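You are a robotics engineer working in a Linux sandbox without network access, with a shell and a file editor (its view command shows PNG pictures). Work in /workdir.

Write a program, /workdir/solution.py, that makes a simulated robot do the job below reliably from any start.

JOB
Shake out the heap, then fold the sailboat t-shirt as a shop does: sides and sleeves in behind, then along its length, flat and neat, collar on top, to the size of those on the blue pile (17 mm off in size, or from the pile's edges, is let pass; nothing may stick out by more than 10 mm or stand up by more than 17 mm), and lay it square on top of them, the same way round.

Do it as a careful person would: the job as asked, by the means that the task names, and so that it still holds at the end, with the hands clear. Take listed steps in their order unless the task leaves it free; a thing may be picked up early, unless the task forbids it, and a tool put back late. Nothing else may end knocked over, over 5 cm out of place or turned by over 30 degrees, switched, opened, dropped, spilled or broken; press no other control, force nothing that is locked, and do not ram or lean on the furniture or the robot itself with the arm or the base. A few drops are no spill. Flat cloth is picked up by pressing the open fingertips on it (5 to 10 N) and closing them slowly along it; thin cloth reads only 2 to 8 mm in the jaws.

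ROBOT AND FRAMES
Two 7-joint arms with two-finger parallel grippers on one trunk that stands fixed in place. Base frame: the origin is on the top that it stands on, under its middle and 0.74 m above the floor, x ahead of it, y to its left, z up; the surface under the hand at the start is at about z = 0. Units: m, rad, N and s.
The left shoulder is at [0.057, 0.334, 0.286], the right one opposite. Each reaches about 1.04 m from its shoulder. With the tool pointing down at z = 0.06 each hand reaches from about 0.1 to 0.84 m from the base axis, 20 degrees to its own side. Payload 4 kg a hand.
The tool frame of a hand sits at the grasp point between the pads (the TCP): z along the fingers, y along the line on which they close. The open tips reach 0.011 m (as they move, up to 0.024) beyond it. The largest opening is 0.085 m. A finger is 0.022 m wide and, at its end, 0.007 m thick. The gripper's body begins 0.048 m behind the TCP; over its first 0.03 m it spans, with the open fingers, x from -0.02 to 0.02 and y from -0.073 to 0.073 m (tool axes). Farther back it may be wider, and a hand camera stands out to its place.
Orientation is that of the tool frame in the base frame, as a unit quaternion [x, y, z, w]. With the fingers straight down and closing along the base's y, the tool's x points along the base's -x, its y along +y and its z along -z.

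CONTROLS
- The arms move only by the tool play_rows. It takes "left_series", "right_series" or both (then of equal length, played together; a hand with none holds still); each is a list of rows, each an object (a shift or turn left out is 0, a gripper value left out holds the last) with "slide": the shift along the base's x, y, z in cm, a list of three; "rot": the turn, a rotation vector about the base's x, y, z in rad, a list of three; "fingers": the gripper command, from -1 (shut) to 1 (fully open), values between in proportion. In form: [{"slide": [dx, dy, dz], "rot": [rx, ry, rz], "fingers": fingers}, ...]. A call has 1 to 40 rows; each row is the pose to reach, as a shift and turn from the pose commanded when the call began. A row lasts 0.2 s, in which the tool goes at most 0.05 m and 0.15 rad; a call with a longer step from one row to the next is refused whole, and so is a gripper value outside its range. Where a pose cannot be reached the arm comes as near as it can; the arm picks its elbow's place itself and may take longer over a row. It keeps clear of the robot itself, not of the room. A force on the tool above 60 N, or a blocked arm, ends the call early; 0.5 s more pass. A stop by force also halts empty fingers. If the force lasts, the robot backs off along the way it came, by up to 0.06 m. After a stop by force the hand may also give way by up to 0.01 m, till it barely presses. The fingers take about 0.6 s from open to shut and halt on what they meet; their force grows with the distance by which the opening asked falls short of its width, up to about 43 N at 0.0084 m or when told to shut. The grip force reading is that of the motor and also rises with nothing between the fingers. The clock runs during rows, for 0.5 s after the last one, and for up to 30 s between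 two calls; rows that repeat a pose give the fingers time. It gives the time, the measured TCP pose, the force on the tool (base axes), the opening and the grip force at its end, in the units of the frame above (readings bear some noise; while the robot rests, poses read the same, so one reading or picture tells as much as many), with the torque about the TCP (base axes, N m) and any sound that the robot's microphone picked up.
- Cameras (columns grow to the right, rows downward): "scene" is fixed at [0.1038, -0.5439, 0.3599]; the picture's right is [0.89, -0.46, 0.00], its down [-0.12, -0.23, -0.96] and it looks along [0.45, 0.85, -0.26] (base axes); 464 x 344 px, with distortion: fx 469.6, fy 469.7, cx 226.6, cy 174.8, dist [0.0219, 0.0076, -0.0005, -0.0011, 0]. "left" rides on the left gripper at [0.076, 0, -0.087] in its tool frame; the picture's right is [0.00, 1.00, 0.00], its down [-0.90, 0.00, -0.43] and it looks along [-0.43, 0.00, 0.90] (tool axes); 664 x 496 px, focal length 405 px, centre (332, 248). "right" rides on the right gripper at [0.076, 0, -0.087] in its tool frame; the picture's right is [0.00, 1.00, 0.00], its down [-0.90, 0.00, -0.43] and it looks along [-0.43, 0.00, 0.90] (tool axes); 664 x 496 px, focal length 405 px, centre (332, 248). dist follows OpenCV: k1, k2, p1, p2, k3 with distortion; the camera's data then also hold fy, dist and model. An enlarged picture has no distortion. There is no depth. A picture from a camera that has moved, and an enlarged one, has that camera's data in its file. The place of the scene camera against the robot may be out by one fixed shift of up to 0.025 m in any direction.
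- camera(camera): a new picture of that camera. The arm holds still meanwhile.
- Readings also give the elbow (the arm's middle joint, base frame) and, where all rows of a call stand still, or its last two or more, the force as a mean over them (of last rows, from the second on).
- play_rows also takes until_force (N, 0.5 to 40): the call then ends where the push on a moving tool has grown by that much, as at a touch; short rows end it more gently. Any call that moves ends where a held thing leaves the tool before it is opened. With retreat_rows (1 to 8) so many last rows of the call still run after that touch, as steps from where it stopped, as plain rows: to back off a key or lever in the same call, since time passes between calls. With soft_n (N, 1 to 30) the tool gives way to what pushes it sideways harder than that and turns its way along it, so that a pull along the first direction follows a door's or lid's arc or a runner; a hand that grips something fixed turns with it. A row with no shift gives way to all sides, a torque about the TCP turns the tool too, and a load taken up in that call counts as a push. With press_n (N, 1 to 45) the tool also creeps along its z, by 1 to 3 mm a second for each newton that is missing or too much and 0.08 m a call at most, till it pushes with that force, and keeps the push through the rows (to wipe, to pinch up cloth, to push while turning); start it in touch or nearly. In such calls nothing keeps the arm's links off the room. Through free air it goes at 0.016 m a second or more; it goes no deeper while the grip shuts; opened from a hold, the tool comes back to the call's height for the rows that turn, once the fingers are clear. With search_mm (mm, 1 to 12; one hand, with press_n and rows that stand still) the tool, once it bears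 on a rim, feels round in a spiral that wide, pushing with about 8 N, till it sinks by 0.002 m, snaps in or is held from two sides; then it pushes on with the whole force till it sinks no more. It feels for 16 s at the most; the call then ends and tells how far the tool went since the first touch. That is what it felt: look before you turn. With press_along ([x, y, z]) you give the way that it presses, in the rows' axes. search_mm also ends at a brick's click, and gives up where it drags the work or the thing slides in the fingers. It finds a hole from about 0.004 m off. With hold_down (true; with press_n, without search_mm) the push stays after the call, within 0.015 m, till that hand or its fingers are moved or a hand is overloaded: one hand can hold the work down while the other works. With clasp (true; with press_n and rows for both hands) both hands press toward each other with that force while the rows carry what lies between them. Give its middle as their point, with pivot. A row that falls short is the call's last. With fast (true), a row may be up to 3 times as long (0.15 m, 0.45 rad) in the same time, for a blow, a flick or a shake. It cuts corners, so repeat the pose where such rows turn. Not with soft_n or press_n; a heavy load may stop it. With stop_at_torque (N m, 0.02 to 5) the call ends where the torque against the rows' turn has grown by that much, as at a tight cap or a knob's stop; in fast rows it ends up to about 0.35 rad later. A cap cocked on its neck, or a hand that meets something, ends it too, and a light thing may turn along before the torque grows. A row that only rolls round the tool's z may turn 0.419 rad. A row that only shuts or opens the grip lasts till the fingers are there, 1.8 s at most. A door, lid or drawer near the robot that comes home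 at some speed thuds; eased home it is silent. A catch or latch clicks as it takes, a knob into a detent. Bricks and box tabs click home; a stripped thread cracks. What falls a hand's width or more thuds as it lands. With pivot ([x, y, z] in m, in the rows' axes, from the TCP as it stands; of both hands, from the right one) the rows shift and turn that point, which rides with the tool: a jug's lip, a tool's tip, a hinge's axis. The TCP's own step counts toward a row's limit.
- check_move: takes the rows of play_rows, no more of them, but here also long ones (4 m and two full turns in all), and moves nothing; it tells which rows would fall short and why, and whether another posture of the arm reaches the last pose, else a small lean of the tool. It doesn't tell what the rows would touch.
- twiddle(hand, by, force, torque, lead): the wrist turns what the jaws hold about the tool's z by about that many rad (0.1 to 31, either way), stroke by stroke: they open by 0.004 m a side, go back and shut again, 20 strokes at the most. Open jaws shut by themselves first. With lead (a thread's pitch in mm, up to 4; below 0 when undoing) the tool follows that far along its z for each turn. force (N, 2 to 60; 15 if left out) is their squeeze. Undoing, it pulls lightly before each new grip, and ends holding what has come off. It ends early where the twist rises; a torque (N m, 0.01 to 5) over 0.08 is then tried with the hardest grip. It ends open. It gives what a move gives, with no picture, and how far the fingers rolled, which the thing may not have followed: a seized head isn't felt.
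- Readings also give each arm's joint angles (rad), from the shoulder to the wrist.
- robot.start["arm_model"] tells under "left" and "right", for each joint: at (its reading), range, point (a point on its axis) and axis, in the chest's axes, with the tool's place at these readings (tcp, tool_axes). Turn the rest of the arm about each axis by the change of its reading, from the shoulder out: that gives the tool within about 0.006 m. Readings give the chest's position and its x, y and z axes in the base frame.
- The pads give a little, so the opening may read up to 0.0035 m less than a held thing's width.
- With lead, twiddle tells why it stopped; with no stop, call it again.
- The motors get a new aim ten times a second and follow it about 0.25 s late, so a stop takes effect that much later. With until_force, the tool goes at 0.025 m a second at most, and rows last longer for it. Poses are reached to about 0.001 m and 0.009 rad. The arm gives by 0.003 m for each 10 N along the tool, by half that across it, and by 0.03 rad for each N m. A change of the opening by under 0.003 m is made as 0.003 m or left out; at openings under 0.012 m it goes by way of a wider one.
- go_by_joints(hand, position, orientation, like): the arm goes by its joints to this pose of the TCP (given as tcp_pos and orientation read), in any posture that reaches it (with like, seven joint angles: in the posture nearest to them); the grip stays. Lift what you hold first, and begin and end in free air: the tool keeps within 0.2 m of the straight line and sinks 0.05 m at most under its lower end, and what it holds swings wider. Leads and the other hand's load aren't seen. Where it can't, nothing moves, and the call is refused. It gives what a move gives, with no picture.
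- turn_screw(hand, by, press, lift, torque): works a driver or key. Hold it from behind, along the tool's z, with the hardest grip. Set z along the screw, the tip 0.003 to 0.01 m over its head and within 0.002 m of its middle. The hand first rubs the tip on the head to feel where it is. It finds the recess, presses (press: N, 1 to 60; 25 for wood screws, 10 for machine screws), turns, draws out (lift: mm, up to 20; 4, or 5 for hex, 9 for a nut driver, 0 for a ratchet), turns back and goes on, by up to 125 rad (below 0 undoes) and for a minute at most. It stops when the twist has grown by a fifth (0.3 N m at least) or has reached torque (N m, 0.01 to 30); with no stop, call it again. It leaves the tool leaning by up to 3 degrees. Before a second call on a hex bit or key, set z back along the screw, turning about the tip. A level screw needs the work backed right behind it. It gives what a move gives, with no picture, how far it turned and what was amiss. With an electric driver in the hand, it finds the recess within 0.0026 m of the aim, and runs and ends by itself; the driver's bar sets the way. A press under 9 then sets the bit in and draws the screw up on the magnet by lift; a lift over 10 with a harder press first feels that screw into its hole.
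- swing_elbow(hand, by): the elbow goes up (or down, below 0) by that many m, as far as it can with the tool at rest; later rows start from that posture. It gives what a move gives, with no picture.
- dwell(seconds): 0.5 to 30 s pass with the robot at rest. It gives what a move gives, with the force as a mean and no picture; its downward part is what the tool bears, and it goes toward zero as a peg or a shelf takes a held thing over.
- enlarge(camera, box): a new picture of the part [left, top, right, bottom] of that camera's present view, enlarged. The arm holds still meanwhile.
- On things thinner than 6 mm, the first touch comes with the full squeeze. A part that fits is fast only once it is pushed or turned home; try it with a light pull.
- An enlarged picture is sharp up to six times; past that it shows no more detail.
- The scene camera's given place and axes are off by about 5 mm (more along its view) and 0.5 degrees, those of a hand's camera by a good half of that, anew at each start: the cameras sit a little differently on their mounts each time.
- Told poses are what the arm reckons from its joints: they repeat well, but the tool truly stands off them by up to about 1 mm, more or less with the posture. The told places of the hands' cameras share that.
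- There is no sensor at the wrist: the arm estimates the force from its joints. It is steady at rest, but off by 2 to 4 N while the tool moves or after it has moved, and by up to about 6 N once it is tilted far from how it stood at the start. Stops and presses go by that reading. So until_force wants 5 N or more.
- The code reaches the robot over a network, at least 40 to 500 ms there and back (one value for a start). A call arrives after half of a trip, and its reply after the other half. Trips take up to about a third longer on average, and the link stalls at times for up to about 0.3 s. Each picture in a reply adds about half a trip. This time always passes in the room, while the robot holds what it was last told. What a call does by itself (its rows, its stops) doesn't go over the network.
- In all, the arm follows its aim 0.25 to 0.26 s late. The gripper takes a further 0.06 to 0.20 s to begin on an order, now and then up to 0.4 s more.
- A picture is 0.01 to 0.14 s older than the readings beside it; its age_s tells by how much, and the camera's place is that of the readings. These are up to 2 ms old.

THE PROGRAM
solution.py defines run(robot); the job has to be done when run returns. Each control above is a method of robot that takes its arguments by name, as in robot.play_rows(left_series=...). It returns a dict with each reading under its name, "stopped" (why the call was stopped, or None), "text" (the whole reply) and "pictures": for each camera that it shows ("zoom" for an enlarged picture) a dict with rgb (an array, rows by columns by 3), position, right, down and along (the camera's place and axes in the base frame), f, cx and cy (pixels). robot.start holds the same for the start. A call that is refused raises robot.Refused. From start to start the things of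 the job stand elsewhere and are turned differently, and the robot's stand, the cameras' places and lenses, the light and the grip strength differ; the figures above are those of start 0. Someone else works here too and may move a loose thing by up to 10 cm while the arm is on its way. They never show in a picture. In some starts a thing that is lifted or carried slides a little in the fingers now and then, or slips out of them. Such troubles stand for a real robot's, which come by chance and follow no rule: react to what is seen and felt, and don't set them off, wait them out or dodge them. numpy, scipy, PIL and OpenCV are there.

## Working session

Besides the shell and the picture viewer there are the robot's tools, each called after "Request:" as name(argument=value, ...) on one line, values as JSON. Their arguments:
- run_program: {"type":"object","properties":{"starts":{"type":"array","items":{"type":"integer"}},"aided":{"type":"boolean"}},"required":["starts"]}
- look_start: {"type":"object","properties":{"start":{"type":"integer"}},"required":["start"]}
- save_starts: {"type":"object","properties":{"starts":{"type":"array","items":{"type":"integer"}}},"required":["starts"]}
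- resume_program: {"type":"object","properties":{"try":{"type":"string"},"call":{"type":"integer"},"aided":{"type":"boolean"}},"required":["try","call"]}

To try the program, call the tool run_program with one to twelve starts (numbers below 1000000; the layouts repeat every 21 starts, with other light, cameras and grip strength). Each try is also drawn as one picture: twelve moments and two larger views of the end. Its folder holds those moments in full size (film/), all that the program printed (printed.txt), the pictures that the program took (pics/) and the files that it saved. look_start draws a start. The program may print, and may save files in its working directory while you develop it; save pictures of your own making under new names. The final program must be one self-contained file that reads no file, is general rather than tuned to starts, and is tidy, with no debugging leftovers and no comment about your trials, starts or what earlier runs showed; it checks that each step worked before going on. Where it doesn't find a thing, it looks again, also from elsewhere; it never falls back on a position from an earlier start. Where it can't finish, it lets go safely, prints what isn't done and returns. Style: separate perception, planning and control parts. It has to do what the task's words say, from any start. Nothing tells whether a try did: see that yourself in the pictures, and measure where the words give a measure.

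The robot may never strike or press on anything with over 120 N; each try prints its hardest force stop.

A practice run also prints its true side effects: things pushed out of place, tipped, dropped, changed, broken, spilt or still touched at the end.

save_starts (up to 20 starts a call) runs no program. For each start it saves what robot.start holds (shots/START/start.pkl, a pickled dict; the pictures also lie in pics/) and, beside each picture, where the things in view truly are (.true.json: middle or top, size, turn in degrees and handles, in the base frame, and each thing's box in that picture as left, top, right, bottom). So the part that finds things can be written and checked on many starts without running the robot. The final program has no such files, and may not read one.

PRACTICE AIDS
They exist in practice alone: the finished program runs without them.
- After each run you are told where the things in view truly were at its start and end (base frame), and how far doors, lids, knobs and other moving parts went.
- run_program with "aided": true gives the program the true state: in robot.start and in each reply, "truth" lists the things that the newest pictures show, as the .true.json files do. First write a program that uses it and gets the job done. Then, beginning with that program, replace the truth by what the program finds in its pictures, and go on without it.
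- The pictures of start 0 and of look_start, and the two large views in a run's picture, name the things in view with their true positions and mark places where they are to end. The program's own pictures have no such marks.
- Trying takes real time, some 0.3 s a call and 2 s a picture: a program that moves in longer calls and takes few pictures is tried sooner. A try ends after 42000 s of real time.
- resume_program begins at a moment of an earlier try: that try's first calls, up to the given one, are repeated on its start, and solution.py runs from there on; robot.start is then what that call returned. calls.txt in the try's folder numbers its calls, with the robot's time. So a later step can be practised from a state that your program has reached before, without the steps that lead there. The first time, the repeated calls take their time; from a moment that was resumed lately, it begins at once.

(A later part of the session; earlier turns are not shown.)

```bash
cd /workdir; cat src/d_plan.py
```

```text
# ----------------------------------------------------------------------------
# Planning: the steps
#
# Places on the shirt are (x, y): from its middle line, and up from its hem.
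# ----------------------------------------------------------------------------

BODY_OUTLINE = np.array([[0.161, 0.0], [0.158, 0.25], [0.16, 0.37], [0.125, 0.398], [0.052, 0.437]])
SLEEVE_OUTLINE = np.array([[0.2, 0.25], [0.232, 0.32], [0.19, 0.365]])
ON_TABLE, LAID = 0.004, 0.012
LEVEL = np.zeros(2)
INSET = 0.024
SKEWS = sorted(itertools.product((0.0, 0.7, -0.7, 1.5), repeat=2), key=lambda skews: np.abs(skews).sum())
FOLD_LINE = np.array([-0.015, -0.007])  # against the pile's side, at hem and chest: the chest is to cover the rest
SKEW_TAKES = 0.008  # how much farther in the fold comes for each radian that the sleeve's grip is skewed
SLEEVE_BELOW_COLLAR = 0.127
# Grips for want of room: skew towards the collar, shift inwards, shift towards the collar, and drawback.
HEM_GRIPS = [(0.0, 0.0, 0.0, 0.0), (-0.6, 0.0, 0.0, 1.8), (0.6, 0.0, 0.0, 5.0), (-0.6, 0.0, 0.025, 6.0), (0.0, 0.0, 0.045, 14.0)]
SLEEVE_GRIPS = [(0.0, 0.0, 0.0, 0.0), (0.6, 0.0, 0.0, 1.8), (-0.6, 0.0, 0.018, 4.0), (0.6, 0.02, 0.0, 12.0),
                (-0.6, 0.02, 0.018, 14.0), (0.6, 0.04, 0.0, 25.0), (-0.6, 0.04, 0.018, 27.0)]
FALLS_SHORT = 0.072  # what the bend and the pinch take off a flap that is folded over
SHOULDER_INSET = 0.031
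PACKET_X, PACKET_INSET = 0.066, 0.026
# Grips at the fold: skew, limit to the sideways lean, share of the usual lean, and drawback.
PACKET_GRIPS = [(0.2, 0.15, 1, 0), (0.37, 0.15, 1, 2), (0.55, 0.15, 1, 6), (0.2, 0.4, 1, 7), (0.2, 0.15, 0.4, 9), (0.45, 0.4, 1, 12)]
PACKET_LEAN, PILE_LEAN, PACKET_END_LEAN = 0.3, 0.08, 0.4  # on the pile, the outer finger has to pass over its edge
PACKET_HANG, PACKET_RELEASE = 0.14, 0.018  # the hands' height over the table on the way, and over the pile at the end
PACKET_BEYOND = 0.009  # what the pinch takes off the packet's length until it is let go


class Lie:
    """An outline round the shirt, the way that leads from the end to open it by, and the height of what it lies on."""

    def __init__(self, outline, way, ground=0.0):
        self.outline, self.way, self.ground = outline, way, ground


class Grip:
    """A pinch across the cloth's edge: where the fingers meet, and the direction that leads off the cloth."""

    def __init__(self, place, outward, lean=0.0, ground=0.0):
        self.place, self.outward = place, outward
        self.pose = pose(place, ground + ON_TABLE, bearing(outward) + np.pi / 2, lean * outward)


class Step:
    """What the hands do from first touch to lifting off again; Space.fit decides which hand takes which path.

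    A step with a shake has it at that knot of its paths, and its fingers close from both sides.
    Otherwise the inner finger stays where it is and the outer one comes to it, so the hand sweeps inwards.
    The pinch may lean sideways by side_lean, and has to catch cloth of at least that thickness;
    with none, the fingertips only press on the cloth and draw it along.
    """

    def __init__(self, grips, paths, opening, pace, shake=None, drawback=0.0, side_lean=0.6, thickness=0.0007):
        self.grips, self.opening, self.pace, self.shake, self.drawback = grips, opening, pace, shake, drawback
        self.side_lean, self.thickness = side_lean, thickness
        self.sweep = 0.05 if shake else 0.5
        self.paths = [np.vstack([path, raised(path[-1], 0.05)]) for path in paths]
        for grip, path in zip(grips, self.paths):
            path[0, :2] += self.sweep * opening * grip.outward

    def pinch(self, grip, start):
        """The pose in which a hand that starts as given has shut, and its shift for each metre that the jaws are open."""
        lean = abs(start[4:] @ grip.outward)
        return np.r_[grip.place, start[2:]], np.r_[self.sweep * np.cos(lean) * grip.outward, np.sin(lean) / 2, 0, 0, 0]


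def ranked(space, steps, wanted=1, limit=np.inf):
    """The best ways, below a limit, to do one of the steps: cost, step, move and each hand's grip."""
    found, known = [], {}
    for step in sorted(steps, key=lambda step: step.drawback):
        bound = found[wanted - 1][0] if len(found) >= wanted else limit
        if step.drawback > bound - 1:
            break
        fits = space.but(side_lean=step.side_lean).fit(step.paths, wanted, bound - step.drawback, known)
        found += [(cost + step.drawback, step, move, {hand: step.grips[k] for hand, k in order.items()})
                  for cost, move, order in fits]
        found.sort(key=lambda option: option[0])
    return found[:wanted]


def least_cost(space, steps, limit):
    return min([limit] + [option[0] for option in ranked(space, steps, 1, limit)])


def ways_to_do(space, steps):
    """The ways to try in turn: the best ones, then those that keep more room."""
    for margin in (space.margin, space.margin + EXTRA_MARGIN):
        options = ranked(space.but(margin=margin), steps, 4)
        yield from (option[1:] for option in options if option[0] < options[0][0] + 20 and not space.is_risky(option[2]))


def on_shirt(body, x, y):
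    return body.at(x, y - body.length / 2)


def carry_over(grips, stations, half, final_turns, lift):
    """Two paths that lift two grips and take them side by side through stations (middle, z, lean) of one direction.

    The first grip ends on the left of that direction; the fingers end closing along it, but for
    final_turns. The first station is knot 8.
    """
    first_middle, first_z, first_lean = stations[0]
    direction = unit(stations[-1][0] - first_middle)
    middle, span = (grips[0].place + grips[1].place) / 2, grips[0].place - grips[1].place
    turn = wrap(bearing(left_of(direction)) - bearing(span))
    paths = []
    for side, grip, final_turn in zip((1, -1), grips, final_turns):
        heading = grip.pose[3]
        change = turn + wrap(2 * (bearing(direction) + np.pi / 2 + final_turn - heading - turn)) / 2
        knots = [grip.pose, pose(grip.place, lift, heading, grip.pose[4:] / 2)]
        for share in np.arange(1, 7) / 7:
            apart = np.linalg.norm(span) / 2 * (1 - share) + half * share
            place = middle + share * (first_middle - middle) + side * apart * along(bearing(span) + share * turn)
            lean = share * first_lean + max(0.0, 0.5 - share) * grip.pose[4:]
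            knots.append(pose(place, lift + (first_z - lift) * share ** 0.5, heading + share * change, lean))
        knots += [pose(place + side * half * left_of(direction), z, heading + change, lean) for place, z, lean in stations]
        paths.append(np.array(knots))
    return paths


def lay_down(grips, half, end, direction, drop, opening, skews=(0.0, 0.0)):
    """Hangs the shirt from two grips, shakes it, and lays it down on a slope that ends at end."""
    run = drop + 0.02
    stations = [(end - 0.62 * run * direction, drop + 0.03, LEVEL)]
    stations += [(end - share * run * direction, LAID + share * (drop - LAID), LEVEL) for share in np.linspace(1, 0, 5)]
    paths = carry_over(grips, stations, half, skews, grips[0].pose[2] + 0.076)
    return Step(grips, paths, opening, 0.045, shake=8, drawback=3 * np.abs(skews).sum())


def hem_lay(corners, print_way, site, skews=(0.0, 0.0)):
    """Takes the shirt by the corners of its hem, so that the print faces print_way, and lays it face down on a site."""
    corners = sorted(corners, key=lambda corner: -corner @ left_of(print_way))
    across = unit(corners[0] - corners[1])
    grips = [Grip(corner, rotated(left_of(across), skew)) for corner, skew in zip(corners, skews)]
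    return lay_down(grips, 0.153, on_shirt(site, 0.0, 0.026), -site.up, 0.44, 0.04, skews)


def fold_over(grip, end, end_z, direction):
    """A path that goes up and down at about 45 degrees, so that the flap does not pull at the rest."""
    share = np.linspace(0, 1, 7)
    start_z, span = grip.pose[2], end - grip.place
    z = start_z + share * (end_z - start_z) + 0.88 * np.linalg.norm(span) * np.minimum(share, 1 - share)
    leans = np.outer(np.clip(1.25 * share, 0, 1), 0.4 * direction - grip.pose[4:]) + grip.pose[4:]
    skew = wrap(bearing(grip.outward) - bearing(-direction))
    return np.column_stack([grip.place + np.outer(share, span), z, grip.pose[3] - 2 * skew * share, leans])


def side_holds(cloth, body, side, deeper):
    """Where to take a side of the shirt: at the corner of the hem, and at the sleeve."""
    out, inset = side * body.right, INSET + deeper
    hem = cloth.inside_edge(on_shirt(body, side * 0.13, 0.06), -body.up, 0.013)
    reach = min(side * body.local(cloth.inside_edge(hem - 0.03 * out, out, 0.0))[0], body.width / 2)
    sleeve = cloth.inside_edge(on_shirt(body, 0.0, body.length - SLEEVE_BELOW_COLLAR), out, inset)
    return body.at(side * (reach - inset), body.local(hem)[1]), sleeve


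def fold_line(pile):
    """How far from the middle line a side is to be folded, at the hem and at the chest."""
    return pile.width / 2 + FOLD_LINE


def second_fold_line(cloth, body, folded, pile):
    """The same for the second side, so that it makes up for most of what the folded one lies off."""
    found = [np.median(cloth.reaches(body, folded, y + np.linspace(-0.03, 0.03, 7))) for y in (-0.16, 0.1)]
    return fold_line(pile) + np.clip(0.7 * (fold_line(pile) - found), -0.012, 0.012)


def side_folds(holds, body, side, line, sleeve_z=0.018):
    """Ways to fold one side in over the back."""
    def variants(hold, choices, half, end_z, skew_takes):
        for skew, inwards, upwards, drawback in choices:
            grip = Grip(hold - inwards * side * body.right + upwards * body.up, rotated(side * body.right, side * skew))
            x, y = body.local(grip.place)
            end = body.at(2 * side * (half + skew_takes * abs(skew)) - x, y)
            yield grip, fold_over(grip, end, end_z, -side * body.right), drawback

    for pair in itertools.product(variants(holds[0], HEM_GRIPS, line[0], LAID, 0.0),
                                  variants(holds[1], SLEEVE_GRIPS, line[1], sleeve_z, SKEW_TAKES)):
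        grips, paths, drawbacks = zip(*pair)
        yield Step(grips, paths, 0.036, 0.025, drawback=sum(drawbacks))


def slides(body, side, distance):
    """Ways to draw the shirt over the table towards its folded side, with the fingertips pressed on that side."""
    for skews in itertools.product((0.0, 0.8, -0.8, 1.57), repeat=2):
        grips = [Grip(on_shirt(body, side * 0.05, y), rotated(side * body.right, skew)) for y, skew in zip((0.05, 0.34), skews)]
        shift = np.r_[side * distance * body.right, 0, 0, 0, 0]
        yield Step(grips, [np.array([grip.pose, grip.pose + shift]) for grip in grips], 0.024, 0.01,
                   drawback=0.3 * np.abs(skews).sum(), thickness=None)


def tucks(cloth, tip, excess, outward):
    """Ways to bring in a tip that sticks out of a folded side by excess."""
    for skew in (0.0, 0.6, -0.6):
        grip = Grip(spot_near(cloth.mask, tip, 0.02), rotated(outward, skew))
        end = grip.place - max(2 * (excess - 0.02), excess + 0.01) * outward
        yield Step([grip], [fold_over(grip, end, 0.018, -outward)], 0.036, 0.02, drawback=3 * abs(skew))


def shoulders(cloth, strip):
    """The corners at the collar end when both sides are folded in, and how far that end has been pushed together."""
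    corners = [corner_of(cloth, 1.7 * side * strip.right + strip.up, 0.0) for side in (1, -1)]
    return corners, strip.length / 2 - strip.local(cloth.outline)[:, 1].max()


def length_folds(corners, slack, strip, pile, deeper=0.0):
    """Ways to fold the collar end over the hem, so that it is as long as the pile."""
    line = strip.length / 2 - pile.length - (FALLS_SHORT + slack) / 2
    for drawback, skew in ((0.0, 0.6), (2.0, 0.3), (5.0, 0.9), (6.0, 0.0)):
        holds = [corner - (SHOULDER_INSET + deeper) * rotated(strip.up, -side * max(skew, 0.55))
                 for corner, side in zip(corners, (1, -1))]
        grips = [Grip(place, rotated(strip.up, -side * skew), 0.1) for place, side in zip(holds, (1, -1))]
        x, y = strip.local(np.array(holds)).T
        ends = strip.at(x - x.mean() / 2, 2 * line - y)
        paths = [fold_over(grip, end, 0.014, -strip.up) for grip, end in zip(grips, ends)]
        yield Step(grips, paths, SHOULDER_INSET + 0.02, 0.03, drawback=drawback)


def fold_holds(cloth, packet, deeper):
    """Where to take the folded shirt: at the fold."""
    return [cloth.inside_edge(packet.at(side * PACKET_X, 0.0), -packet.up, PACKET_INSET + deeper) for side in (1, -1)]


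def stackings(holds, packet, pile, ground=0.0):
    """Ways to lift the packet by its fold and draw it onto the pile, on an arc over the pile's collar end."""
    brink = pile.at(0.0, pile.length / 2)
    x, y = packet.local(np.array(holds)).T
    crumpled = min(pile.length - packet.length, 0.02) / 2  # about so much of a difference in length goes as the packet hangs
    ends = pile.at(x, (y + y.mean() - crumpled) / 2 - PACKET_BEYOND)
    far = (brink - ends.mean(0)) @ pile.up
    share = np.linspace(0, 1, 6)
    angles = (1 - share) * np.pi / 2 + share * PACKET_RELEASE / far
    radii = (1 - share) * (PACKET_HANG - pile.height) + share * far
    for (skew, side_lean, lean, drawback), (run_up, haste) in itertools.product(PACKET_GRIPS, ((0.12, 0), (0.05, 2))):
        grips = [Grip(place, rotated(-packet.up, side * skew), PILE_LEAN if ground else lean * PACKET_LEAN, ground)
                 for place, side in zip(holds, (1, -1))]
        tilt = -lean * PACKET_END_LEAN * pile.up
        stations = [(brink + run_up * pile.up, PACKET_HANG, tilt / 2)]
        stations += [(brink - radius * np.cos(angle) * pile.up, pile.height + radius * np.sin(angle), tilt * (1 + part) / 2)
                     for angle, radius, part in zip(angles, radii, share)]
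        paths = carry_over(grips, stations, PACKET_X, (skew, -skew), (PACKET_HANG + ground) / 2)
        for path, end in zip(paths, ends):
            path[2:, :2] += np.outer(np.minimum(np.arange(1, len(path) - 1) / 7, 1), end - path[-1, :2])
        yield Step(grips, paths, PACKET_INSET + 0.028, 0.03, drawback=drawback + haste, side_lean=side_lean, thickness=0.002)


# ----------------------------------------------------------------------------
# Planning: where on the table to work
# ----------------------------------------------------------------------------

def dense(polygon, spacing=0.04):
    return np.concatenate([np.linspace(a, b, int(np.linalg.norm(b - a) / spacing) + 2)[:-1]
                           for a, b in zip(polygon, np.roll(polygon, -1, 0))])


def mirrored(half):
    return np.vstack([half, (half * [-1, 1])[::-1]])


# Outlines round the flat shirt's middle, each with the clearance it wants and the cost of each metre lacking.
FLAT_SHIRT = [(dense(mirrored(BODY_OUTLINE)) - [0.0, SHIRT_LENGTH / 2], 0.025, 600),
              (mirrored(SLEEVE_OUTLINE) - [0.0, SHIRT_LENGTH / 2], 0.015, 300)]
ROOMY = 32.0  # a site that costs no more is good enough
SLIDE_DRAWBACK = 7.0
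STACKED = 0.036  # what the folded shirt adds to the pile's height


def clearance(space, xy):
    """How far points on the table are from its edges, the walls, the pile and the robot."""
    posts = (np.linalg.norm(xy[..., None, :] - POSTS[:, :2], axis=-1) - POSTS[:, 2]).min(-1)
    return np.min([space.pile.distance(xy) - 0.011, space.table.inside(xy), space.from_walls(xy) - 0.01,
                   posts - 0.02, xy[..., 0] - 0.08], axis=0)


def clear_places(space, shapes, angle, most):
    """A few places, well apart, for the origin of shapes (points, clearance wanted, weight), each with its cost."""
    grid = np.mgrid[0.1:0.85:0.01, -0.6:0.6:0.01].reshape(2, -1).T
    grid = grid[clearance(space, grid) > 0.08]
    frame, cost = Box(LEVEL, angle, 0, 0), np.linalg.norm(grid - HANDY_PLACE, axis=1)
    for points, wanted, weight in shapes:
        cost += weight * np.clip(wanted - clearance(space, grid[:, None] + frame.at(*points.T)).min(1), 0, None)
    places = []
    for k in np.argsort(cost):
        if len(places) == most or cost[k] > cost.min() + 6:
            break
        if all(np.linalg.norm(grid[k] - place) > 0.03 for _, place in places):
            places.append((cost[k], grid[k]))
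    return places


def side_task(body, side, pile):
    """The steps to choose from for folding in a side of a shirt that is yet to be seen."""
    return side_folds(on_shirt(body, side * np.array([0.137, 0.19]), np.array([0.013, 0.315])), body, side, fold_line(pile))


def last_tasks(body, pile):
    """The same for folding it along its length, and for taking it to the pile."""
    packet = Box(on_shirt(body, 0.0, 0.085), body.angle + np.pi, pile.width, pile.length)
    return [length_folds([on_shirt(body, side * 0.085, 0.417) for side in (1, -1)], 0.0, body, pile),
            stackings([packet.at(side * PACKET_X, PACKET_INSET - pile.length / 2) for side in (1, -1)], packet, pile)]


def site_tasks(body, pile):
    """The same for all that is done on a site, from laying the shirt on it."""
    lay = hem_lay([on_shirt(body, side * 0.153, 0.008) for side in (1, -1)], -body.up, body)
    lay.paths = [path[lay.shake:] for path in lay.paths]
    length_fold, stacking = last_tasks(body, pile)
    return [[lay], length_fold, side_task(body, 1, pile), side_task(body, -1, pile), stacking]


def effort(space, tasks, limit=np.inf):
    """How awkward the tasks are for the arms; the count stops at limit."""
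    total = 0.0
    for steps in tasks:
        if total < limit:
            total += least_cost(space.but(margin=SITE_MARGIN), steps, limit - total)
    return total


def choose_site(space, least=np.inf, degrees=10, places=4):
    """The cost and the Box of the best place to fold the shirt; no Box if none costs less than least."""
    sites = [(cost, Box(place, angle, SHIRT_WIDTH, SHIRT_LENGTH)) for angle in np.radians(np.arange(0, 360, degrees))
             for cost, place in clear_places(space, FLAT_SHIRT, angle, places)]
    best = None
    for cost, site in sorted(sites, key=lambda item: item[0]):
        if cost + 8 > least:
            break
        cost += effort(space, site_tasks(site, space.pile), least - cost)
        if cost < least - 0.01:
            least, best = cost, site
    return least, best


def easier_side(space, body):
    return min((-1, 1), key=lambda side: effort(space, [side_task(body, side, space.pile)]))


def slide_distance(space, body, folded):
    """How far to draw the shirt towards its folded side, to give the hands room for the rest."""
    def cost(distance):
        there = body.shifted(folded * distance * body.right)
        tasks = [side_task(there, -folded, space.pile), *last_tasks(there, space.pile)]
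        cramped = max(0.0, 0.02 - clearance(space, on_shirt(there, folded * 0.095, np.linspace(0.05, 0.4, 8))).min())
        if distance:
            return SLIDE_DRAWBACK + 600 * cramped + effort(space, [slides(body, folded, distance), *tasks])
        return effort(space, tasks)

    return min((0.0, 0.04, 0.07, 0.1), key=cost)


def pushes(space, shift):
    """Ways to push the pile along one of its axes with one open hand, the best first: cost and move."""
    way = unit(shift)
    touch = space.pile.centre - (np.max((space.pile.corners() - space.pile.centre) @ way) + 0.008) * way
    high, low = space.pile.height + 0.045, -0.005
    places = [(touch - 0.03 * way, high), (touch - 0.03 * way, low), (touch + shift / 2, low), (touch + shift, low),
              (touch + shift - 0.02 * way, low), (touch + shift - 0.02 * way, high)]
    options = []
    for hand, lean in itertools.product(HANDS, (0.3, 0.15, 0.0, 0.5)):
        paths = np.array([[pose(place, z, bearing(way) + halves * np.pi, -lean * way) for place, z in places]
                          for halves in range(-2, 3)])
        room = np.minimum(space.room(hand, paths[:, :2].reshape(-1, 6))[0].reshape(-1, 2).min(1),
                          space.but(pile=None).room(hand, paths[:, 2:].reshape(-1, 6))[0].reshape(-1, 4).min(1))
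        path, room = paths[room.argmax()], room.max()
        if room > -0.02:
            room = min(room, space.aside(hand, path)[1] - ARM_ROOM)
        options.append((shortage(room) + 200 * max(0.0, 0.025 - room) + 8 * abs(lean - 0.3), {hand: path}))
    return sorted(options, key=lambda option: option[0])


def detours(space, heap):
    """Routes of one or two pushes that take the pile aside, past the heap, and later bring it back: cost and shifts."""
    home, steps = space.pile, np.arange(-6, 7) * 0.05
    legs = {}

    def leg_cost(start, shift):
        pile, moved, way = home.shifted(start), home.shifted(start + shift), unit(shift)
        overhang = max(0.0, -space.table.inside(moved.corners()).min())
        if (overhang > 0.05 or space.from_walls(moved.corners()).min() < 0.03 or moved.distance(heap).min() < 0.01
                or (moved.distance(POSTS[:, :2]) - POSTS[:, 2]).min() < 0.025):
            return np.inf
        on_heap = pile.shifted(-0.05 * way).distance(heap).min() < 0
        moved.height += STACKED
        return (2 + 10 * np.linalg.norm(shift) + 100 * overhang + 4 * on_heap
                + pushes(space.but(pile=pile), shift)[0][0] + pushes(space.but(pile=moved), -shift)[0][0])

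    for first, second in ((home.right, home.up), (home.up, home.right)):
        for a in steps[steps != 0]:
            cost = leg_cost(LEVEL, a * first)
            for b in steps if cost < 25 else ():
                route = [a * first, b * second] if b else [a * first]
                key = tuple(np.round(sum(route), 3))
                total = cost + (leg_cost(*route) if b else 0.0)
                if total < legs.get(key, (30,))[0]:
                    legs[key] = total, route
    return list(legs.values())


def choose_route(space, heap):
    """The pushes that make room by taking the pile aside; none if there is room enough."""
    least, route = choose_site(space)[0], []
    for cost, shifts in sorted(detours(space, heap), key=lambda detour: detour[0]) if least > ROOMY else ():
        total, site = choose_site(space.but(pile=space.pile.shifted(sum(shifts))), least - cost, 20, 3)
        if site:
            least, route = cost + total, shifts
    return route


def end_grips(space, mask, ends, ground=0.0):
    """Grips just inside two ends or corners of the cloth; first the slimmer one."""
    cloth = points_of(mask)
    ends = sorted(ends, key=lambda end: np.sum(np.linalg.norm(cloth - end, axis=1) < 0.05))
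    across, lifts = left_of(unit(ends[1] - ends[0])), []
    for skews in SKEWS:
        grips = [Grip(spot_near(mask, end, 0.018), rotated(across, skew), ground=ground) for end, skew in zip(ends, skews)]
        paths = [np.array([grip.pose, raised(grip.pose, 0.08)]) for grip in grips]
        lifts.append(Step(grips, paths, 0.0, 0.0, drawback=2 * np.abs(skews).sum()))
    return ranked(space, lifts)[0][1].grips


def shake_outs(space, grips, site, half, drop):
    """Ways to shake the shirt out and lay it down, so that its trailing edge can then be taken to the site."""
    shapes = [(dense(mirrored(np.array([[0.18, 0.03 - drop], [0.17, -0.08], [0.22, -0.04], [0.22, 0.02]]))), 0.025, 500)]
    now = bearing(grips[0].place - grips[1].place) - np.pi / 2
    for turn in np.radians(np.arange(-150, 151, 15)):
        way = along(now + turn)
        for cost, end in clear_places(space, shapes, now + turn, 3):
            step = lay_down(grips, half, end, way, drop, 0.055)
            following = hem_lay([end - (drop - 0.065) * way + side * 0.15 * left_of(way) for side in (1, -1)], -way, site)
            step.drawback = cost + 0.3 * abs(turn) + least_cost(space, [following], 60)
            yield step


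def shaken_lie(step):
    """How the shirt lies after it has been shaken out."""
    left, right = (path[-1, :2] for path in step.paths)
    way = -left_of(unit(left - right))
    return Lie(Box((left + right) / 2 - 0.12 * way, bearing(way), 0.46, 0.36).corners(), way)


def pats(places, height):
    """Paths that bring the fingertips down on one or two places."""
    heading = bearing(places[-1] - places[0])
    return [np.array([pose(place, height + rise, heading) for rise in (0.04, 0.0)]) for place in places]
```

```bash
cd /workdir; cat src/e_control.py
```

```text
# ----------------------------------------------------------------------------
# Control
# ----------------------------------------------------------------------------

PRESS, DRAW, PAT = 8.5, 7.0, 10.0
NEARLY_SHUT, FULL_JAWS = 0.018, 0.016
ELBOW_DRIFT, ELBOW_ROOM = 0.015, 0.08


def tip_drop(opening):
    """How much higher the fingertips stand at this opening than when shut."""
    return 0.057 * (1 - np.sqrt(1 - ((opening / 2 - 0.005) / 0.057) ** 2))


def touching(grip, shift, opening):
    """The pose in which the open fingertips touch the cloth for a grip."""
    return raised(grip + opening * shift, 0.009 * np.linalg.norm(grip[4:]) - tip_drop(opening))


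def first(flags):
    """The number of flags before the first that is set."""
    return int(np.argmax(np.r_[flags, True]))


class Arms:
    """Moves the two hands and takes their pictures."""

    def __init__(self, robot, space):
        self.robot, self.space = robot, space
        self.wood = {}
        self.pose = {}
        self.read(robot.start)

    def read(self, reply):
        self.reply = reply
        for hand in HANDS:
            tcp = np.array(reply[f"{hand}_tcp_pos"], float)
            axes = Rotation.from_quat(reply[f"{hand}_orientation"]).as_matrix()
            self.pose[hand] = pose_of(tcp, axes, 0.0)
            roll = reply[f"{hand}_joint angles"][6] * (-1 if hand == "left" else 1)
            self.pose[hand][3] += 2 * np.pi * np.round((roll - Postures(hand, self.pose[hand]).roll[0]) / (2 * np.pi))

    def jaws(self, hand):
        return self.reply[f"{hand}_gripper_width"]

    def series(self, rows, openings=()):
        """Rows of poses as the robot takes them; openings has a width (or None) for each row."""
        series = {}
        for hand, path in rows.items():
            (tcp,), (axes,) = tool_frames(self.pose[hand])
            tcps, frames = tool_frames(path)
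            turns = Rotation.from_matrix(frames @ axes.T).as_rotvec()
            for before, turn in zip(turns, turns[1:]):
                if np.linalg.norm(turn - before) > np.pi:
                    turn -= 2 * np.pi * unit(turn)
            series[f"{hand}_series"] = [{"slide": (100 * (p - tcp)).tolist(), "rot": r.tolist()}
                                        for p, r in zip(tcps, turns)]
            for row, width in zip(series[f"{hand}_series"], openings):
                if width is not None:
                    row["fingers"] = float(np.clip(2 * width / FULL_OPENING - 1, -1, 1))
        return series

    def play(self, rows, openings=(), **options):
        self.read(self.robot.play_rows(**self.series(rows, openings), **options))

    def out_of_reach(self, rows):
        """For each row, whether the robot as it stands would fall short of it."""
        lists = re.findall(r"fall short: row ([\d, ]+)", self.robot.check_move(**self.series(rows))["text"])
        numbers = [int(number) for number in re.findall(r"\d+", " ".join(lists))]
        return np.isin(np.arange(len(next(iter(rows.values())))) + 1, numbers)

    def shortfalls(self, move):
        """The same for a whole move."""
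        for step in (0.06, 0.1, 0.2):
            rows, places = in_steps({hand: np.vstack([self.pose[hand], path]) for hand, path in move.items()}, step, 4 * step)
            if len(places) <= 40:
                break
        return self.out_of_reach({hand: path[:40] for hand, path in rows.items()})

    def near_a_wall(self, rows):
        """For each row, whether an elbow, which the robot lets drift sideways, could by then have come near a wall."""
        near = []
        for hand, path in rows.items():
            arm = Postures(hand, np.vstack([self.pose[hand], path]))
            sideways = left_of(along(arm.azimuth)).T
            offset = (self.reply[f"{hand}_elbow"] - arm.elbow[0])[:2] @ sideways[0]
            drift = np.minimum(ELBOW_DRIFT * np.arange(len(sideways)), 0.2)[:, None]
            near += [self.space.from_walls(arm.elbow[:, :2] + (offset + sign * drift) * sideways) < ELBOW_ROOM for sign in (1, -1)]
        return np.any(near, axis=0)[1:]

    def raise_elbows(self, tolerance):
        """Swings each elbow up that has sunk away from where the planning takes it to be."""
        for hand in HANDS:
            offset = Postures(hand, self.pose[hand]).elbow[0] - self.reply[f"{hand}_elbow"]
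            if np.linalg.norm(offset) > tolerance:
                try:
                    self.read(self.robot.swing_elbow(hand=hand, by=float(max(offset[2], 0.0) + 0.02)))
                except self.robot.Refused:
                    pass

    def follow(self, move, step=0.04, openings=None, regardless=False):
        """Goes along a move from the present poses; openings has a width (or None) for each of its poses.

        Rows that stay out of reach with the elbows raised end the move, unless it is to go on regardless:
        then it is taken up again where a call has ended early.
        """
        rows, places = in_steps({hand: np.vstack([self.pose[hand], path]) for hand, path in move.items()}, step, 0.14)
        widths = [None if openings is None else openings[int(np.ceil(place - 1e-9)) - 1] for place in places]
        done, halted_at = 0, None

        def part(count):
            return {hand: path[done:done + count] for hand, path in rows.items()}

        while done < len(places):
            if self.near_a_wall(part(4)).any():
                self.raise_elbows(0.03)
            wound = np.max([np.abs(path[:, 3] - path[0, 3]) for path in part(40).values()], axis=0) > 2.5
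            count = min(max(first(wound | self.near_a_wall(part(40))), 2), len(places) - done)
            free = count if halted_at == done and regardless else first(self.out_of_reach(part(count)))
            if free < count:
                if free <= 1 and halted_at == done:
                    raise Blocked("the arms cannot go on")
                count = max(free - 1, 0)
                halted_at = done + count
            if count:
                self.play(part(count), widths[done:done + count])
                reached = done + self.rows_reached(part(count), 0.05 if regardless else 0.02)
                if reached < done + count:
                    if not regardless:
                        raise Blocked("a move fell short")
                    self.raise_elbows(0.02)
                    return self.follow({hand: path[reached:] for hand, path in rows.items()}, step, widths[reached:], True)
            done += count
            if halted_at == done:
                self.raise_elbows(0.02)

    def rows_reached(self, rows, tolerance):
        """How many of the rows just played the hands have got through."""
        stopped = self.reply["stopped"]
        if stopped:
            raise (Slipped if "left the tool" in stopped else Blocked)(f"a move ended early ({stopped})")
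        misses = np.max([np.linalg.norm(path[:, :3] - self.pose[hand][:3], axis=1) for hand, path in rows.items()], axis=0)
        if misses.min() > tolerance:
            raise Blocked("a move fell short")
        return len(misses) if misses[-1] < misses.min() + 0.01 else int(misses.argmin()) + 1

    def travel(self, goal, opening, lowest):
        """Brings both empty hands to poses, crossing no lower than lowest."""
        for attempt, margin in enumerate((0.02, 0.03, 0.01, 0.015)):
            self.unwind()
            with contextlib.suppress(Blocked):
                self.cross(goal, opening, lowest, margin, attempt)
                if not self.wound_up():
                    return self.raise_elbows(0.05)
        raise Blocked("no free way for the arms was found")

    def cross(self, goal, opening, lowest, margin=0.015, seed=0):
        """One try at travel."""
        ends = np.array([[poses[hand] for hand in HANDS] for poses in (self.pose, goal)])
        clear = ends.copy()
        clear[..., 2] = np.maximum(clear[..., 2], lowest)
        route = self.space.way(*clear, margin, seed)
        if route is None:
            raise Blocked("no free way for the arms was found")
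        route = np.array([ends[0], *route, ends[1]])
        moving = np.abs(np.diff(route, axis=0)).max((1, 2)) > 0.003
        moving[-1] |= not moving.any()
        self.follow({hand: route[1:][moving, k] for k, hand in enumerate(HANDS)}, 0.045, [opening] * moving.sum())

    def make_ready(self, move, opening, lowest):
        """Brings the hands to the start of a move, and one that has no part in it out of the way."""
        goal = {hand: path[0] for hand, path in move.items()}
        for idle in set(HANDS) - set(move):
            here = [self.pose[idle]] if self.pose[idle][2] > 0.15 else []
            goal[idle] = self.space.aside(OTHER[idle], move[OTHER[idle]], *here)[0]
        self.travel(goal, opening, lowest)

    def wound_up(self):
        """The hands whose upper arm leans back or is turned far round, which brings the shoulder to its limits."""
        joints = {hand: self.reply[f"{hand}_joint angles"] for hand in HANDS}
        return [hand for hand in HANDS if joints[hand][1] < -0.15 or abs(joints[hand][2]) > 1.7]

    def unwind(self):
        """Takes such arms by their joints to the usual posture."""
        for hand in self.wound_up():
            with contextlib.suppress(Blocked):
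                self.cross({hand: np.r_[self.pose[hand][:2], max(self.pose[hand][2], 0.22), self.pose[hand][3:]],
                            OTHER[hand]: self.space.parks(OTHER[hand])[0]}, FULL_OPENING, 0.14)
            arm = Postures(hand, pose([0.42, 0.55 * SHOULDER[hand][1]], 0.3, 0.0))
            self.read(self.robot.go_by_joints(hand=hand, position=arm.tcp[0].tolist(), like=arm.joints(),
                                              orientation=Rotation.from_matrix(arm.axes[0]).as_quat().tolist()))

    def settle(self):
        self.read(self.robot.dwell(seconds=0.5))

    def picture(self, hand, points=None):
        """A View from a hand's camera; with points, enlarged to the part that holds them."""
        if points is None:
            return View(self.robot.camera(camera=hand)["pictures"][hand])
        camera = self.robot.start["pictures"][hand]
        (tcp,), (axes,) = tool_frames(self.pose[hand])
        rays = (points - tcp - axes @ CAMERA_PLACE) @ axes @ CAMERA_AXES.T
        pixels = camera["f"] * rays[:, :2] / rays[:, 2:] + [camera["cx"], camera["cy"]]
        size = np.array(camera["rgb"].shape[1::-1])
        half = size / 2 * min(1.0, np.max((np.ptp(pixels, axis=0) + 16) / size))
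        middle = np.clip((pixels.min(0) + pixels.max(0)) / 2, half, size - half)
        box = [int(round(v)) for v in (*(middle - half), *(middle + half))]
        return View(self.robot.enlarge(camera=hand, box=box)["pictures"]["zoom"])

    def look(self, points, height=0.5, pair=False, lowest=0.08):
        """Views of the points from above: one, or two from places apart."""
        goal, hands = self.space.viewpoints(points, self.pose, height, pair)
        self.travel(goal, FULL_OPENING, lowest)
        self.settle()
        return [self.picture(hand, points).balance(self.wood[hand]) for hand in hands]

    def look_twice(self, points, height, lowest):
        """Two views of the points by one camera, a step apart, to tell heights from."""
        goal, (hand,) = self.space.viewpoints(points, self.pose, height, False)
        self.travel(goal, FULL_OPENING, lowest)
        self.settle()
        earlier = self.picture(hand, points)
        self.travel({**goal, hand: self.space.step_aside(goal, hand)}, FULL_OPENING, lowest)
        self.settle()
        return [view.balance(self.wood[hand]) for view in (earlier, self.picture(hand, points))]

    def touch(self, grips, opening):
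        """Sets the open fingertips on the cloth.

        A grip is the pose in which to shut, and the hand's shift from it for each metre that the jaws are open.
        """
        poses = {hand: touching(*grip, opening) for hand, grip in grips.items()}
        self.follow({hand: np.array([raised(p, 0.015), p]) for hand, p in poses.items()}, 0.045, regardless=True)

    def draw(self, move, pace):
        """Presses the fingertips on the cloth and draws it over the table, as far as the move goes."""
        ends = {hand: np.r_[path[-1, :2], self.pose[hand][2], path[-1, 3:]] for hand, path in move.items()}
        rows, _ = in_steps({hand: np.array([self.pose[hand]] * 5 + [end] * 2) for hand, end in ends.items()}, pace, 0.1)
        self.play(rows, press_n=DRAW, press_along=[0, 0, -1])
        self.follow({hand: raised(self.pose[hand][None], 0.04) for hand in move}, regardless=True)

    def pinch(self, grips, opening, thickness):
        """Presses the fingertips on the cloth and closes them slowly along it; tells whether all hold enough."""
        widths = np.r_[[opening] * 4, np.linspace(opening, NEARLY_SHUT, int((opening - NEARLY_SHUT) / 0.009) + 2)]
        self.play({hand: self.pose[hand] + np.outer(widths - opening, shift) for hand, (_, shift) in grips.items()},
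                  widths, press_n=PRESS, press_along=[0, 0, -1])
        # Shut under the press, the fingers would stall on the table before they grip hard.
        self.play({hand: np.tile(raised(self.pose[hand] - NEARLY_SHUT * shift * [1, 1, 0.5, 0, 0, 0], 0.002), (2, 1))
                   for hand, (_, shift) in grips.items()}, [0.0])
        return all(thickness < self.jaws(hand) < FULL_JAWS for hand in grips)

    def carry(self, move, pace, shake=None):
        """Takes the pinched cloth along a move, shaking it at that knot; tells whether it got to the end.

        Cloth that slips from one hand is taken back by the other or, once past the middle, on to the end.
        """
        def go(knots):
            self.follow({hand: path[knots] for hand, path in move.items()}, pace, regardless=True)

        count = len(next(iter(move.values())))
        try:
            if shake:
                go(slice(1, shake + 1))
                self.shake(left_of(unit(self.pose["left"][:2] - self.pose["right"][:2])))
            go(slice((shake or 0) + 1, None))
            return True
        except Slipped:
            here = int(np.argmin(sum(np.linalg.norm(path[:, :3] - self.pose[hand][:3], axis=1) for hand, path in move.items())))
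            onward = here >= count // 2
            with contextlib.suppress(Slipped):
                go(slice(min(here + 1, count - 1), None) if onward else slice(max(here - 1, 0), None, -1))
            return onward

    def shake(self, direction):
        swing = np.outer([1, 1, -1, -1, 1, 1, -1, -1, 0, 0], np.r_[0.04 * direction, 0, 0, 0, 0])
        rows = {hand: self.pose[hand] + swing for hand in HANDS}
        self.play(rows, fast=True)
        self.rows_reached(rows, 0.05)

    def pat(self, move):
        """Presses with the fingertips at the end of a move, and goes back to its start."""
        self.follow({hand: path[1:] for hand, path in move.items()})
        self.play({hand: np.tile(self.pose[hand], (3, 1)) for hand in move}, press_n=PAT, press_along=[0, 0, -1])
        self.follow({hand: path[:1] for hand, path in move.items()})

    def release(self, hands, opening=0.03):
        """Opens the fingers, the lower one staying where it is, and draws the hands back along their fingers."""
        rows = {}
        for hand in hands:
            here = self.pose[hand]
            axes = tool_frames(here)[1][0]
            upper = axes[:, 1] * np.clip(axes[2, 1] / 0.3, -1, 1) * (opening - self.jaws(hand)) / 2
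            shifts = [upper / 2, upper, upper - 0.012 * axes[:, 2], upper - 0.03 * axes[:, 2] + 0.004 * UP,
                      upper - 0.03 * axes[:, 2] + 0.025 * UP]
            rows[hand] = here + np.pad(shifts, ((0, 0), (0, 3)))
        self.play(rows, [opening])

    def let_go(self):
        """Sets down whatever the hands hold, and lifts them clear."""
        def to_heights(hands, lowest, highest):
            rises = {hand: np.clip(self.pose[hand][2], lowest, highest) - self.pose[hand][2] for hand in hands}
            if any(rises.values()):
                with contextlib.suppress(Failure, self.robot.Refused):
                    self.follow({hand: raised(self.pose[hand][None], rise) for hand, rise in rises.items()})

        holding = [hand for hand in HANDS if self.jaws(hand) < FULL_JAWS]
        to_heights(holding, -np.inf, 0.09)
        if holding:
            self.play({hand: np.tile(self.pose[hand], (2, 1)) for hand in holding}, [0.04])
        to_heights(HANDS, 0.18, np.inf)
```

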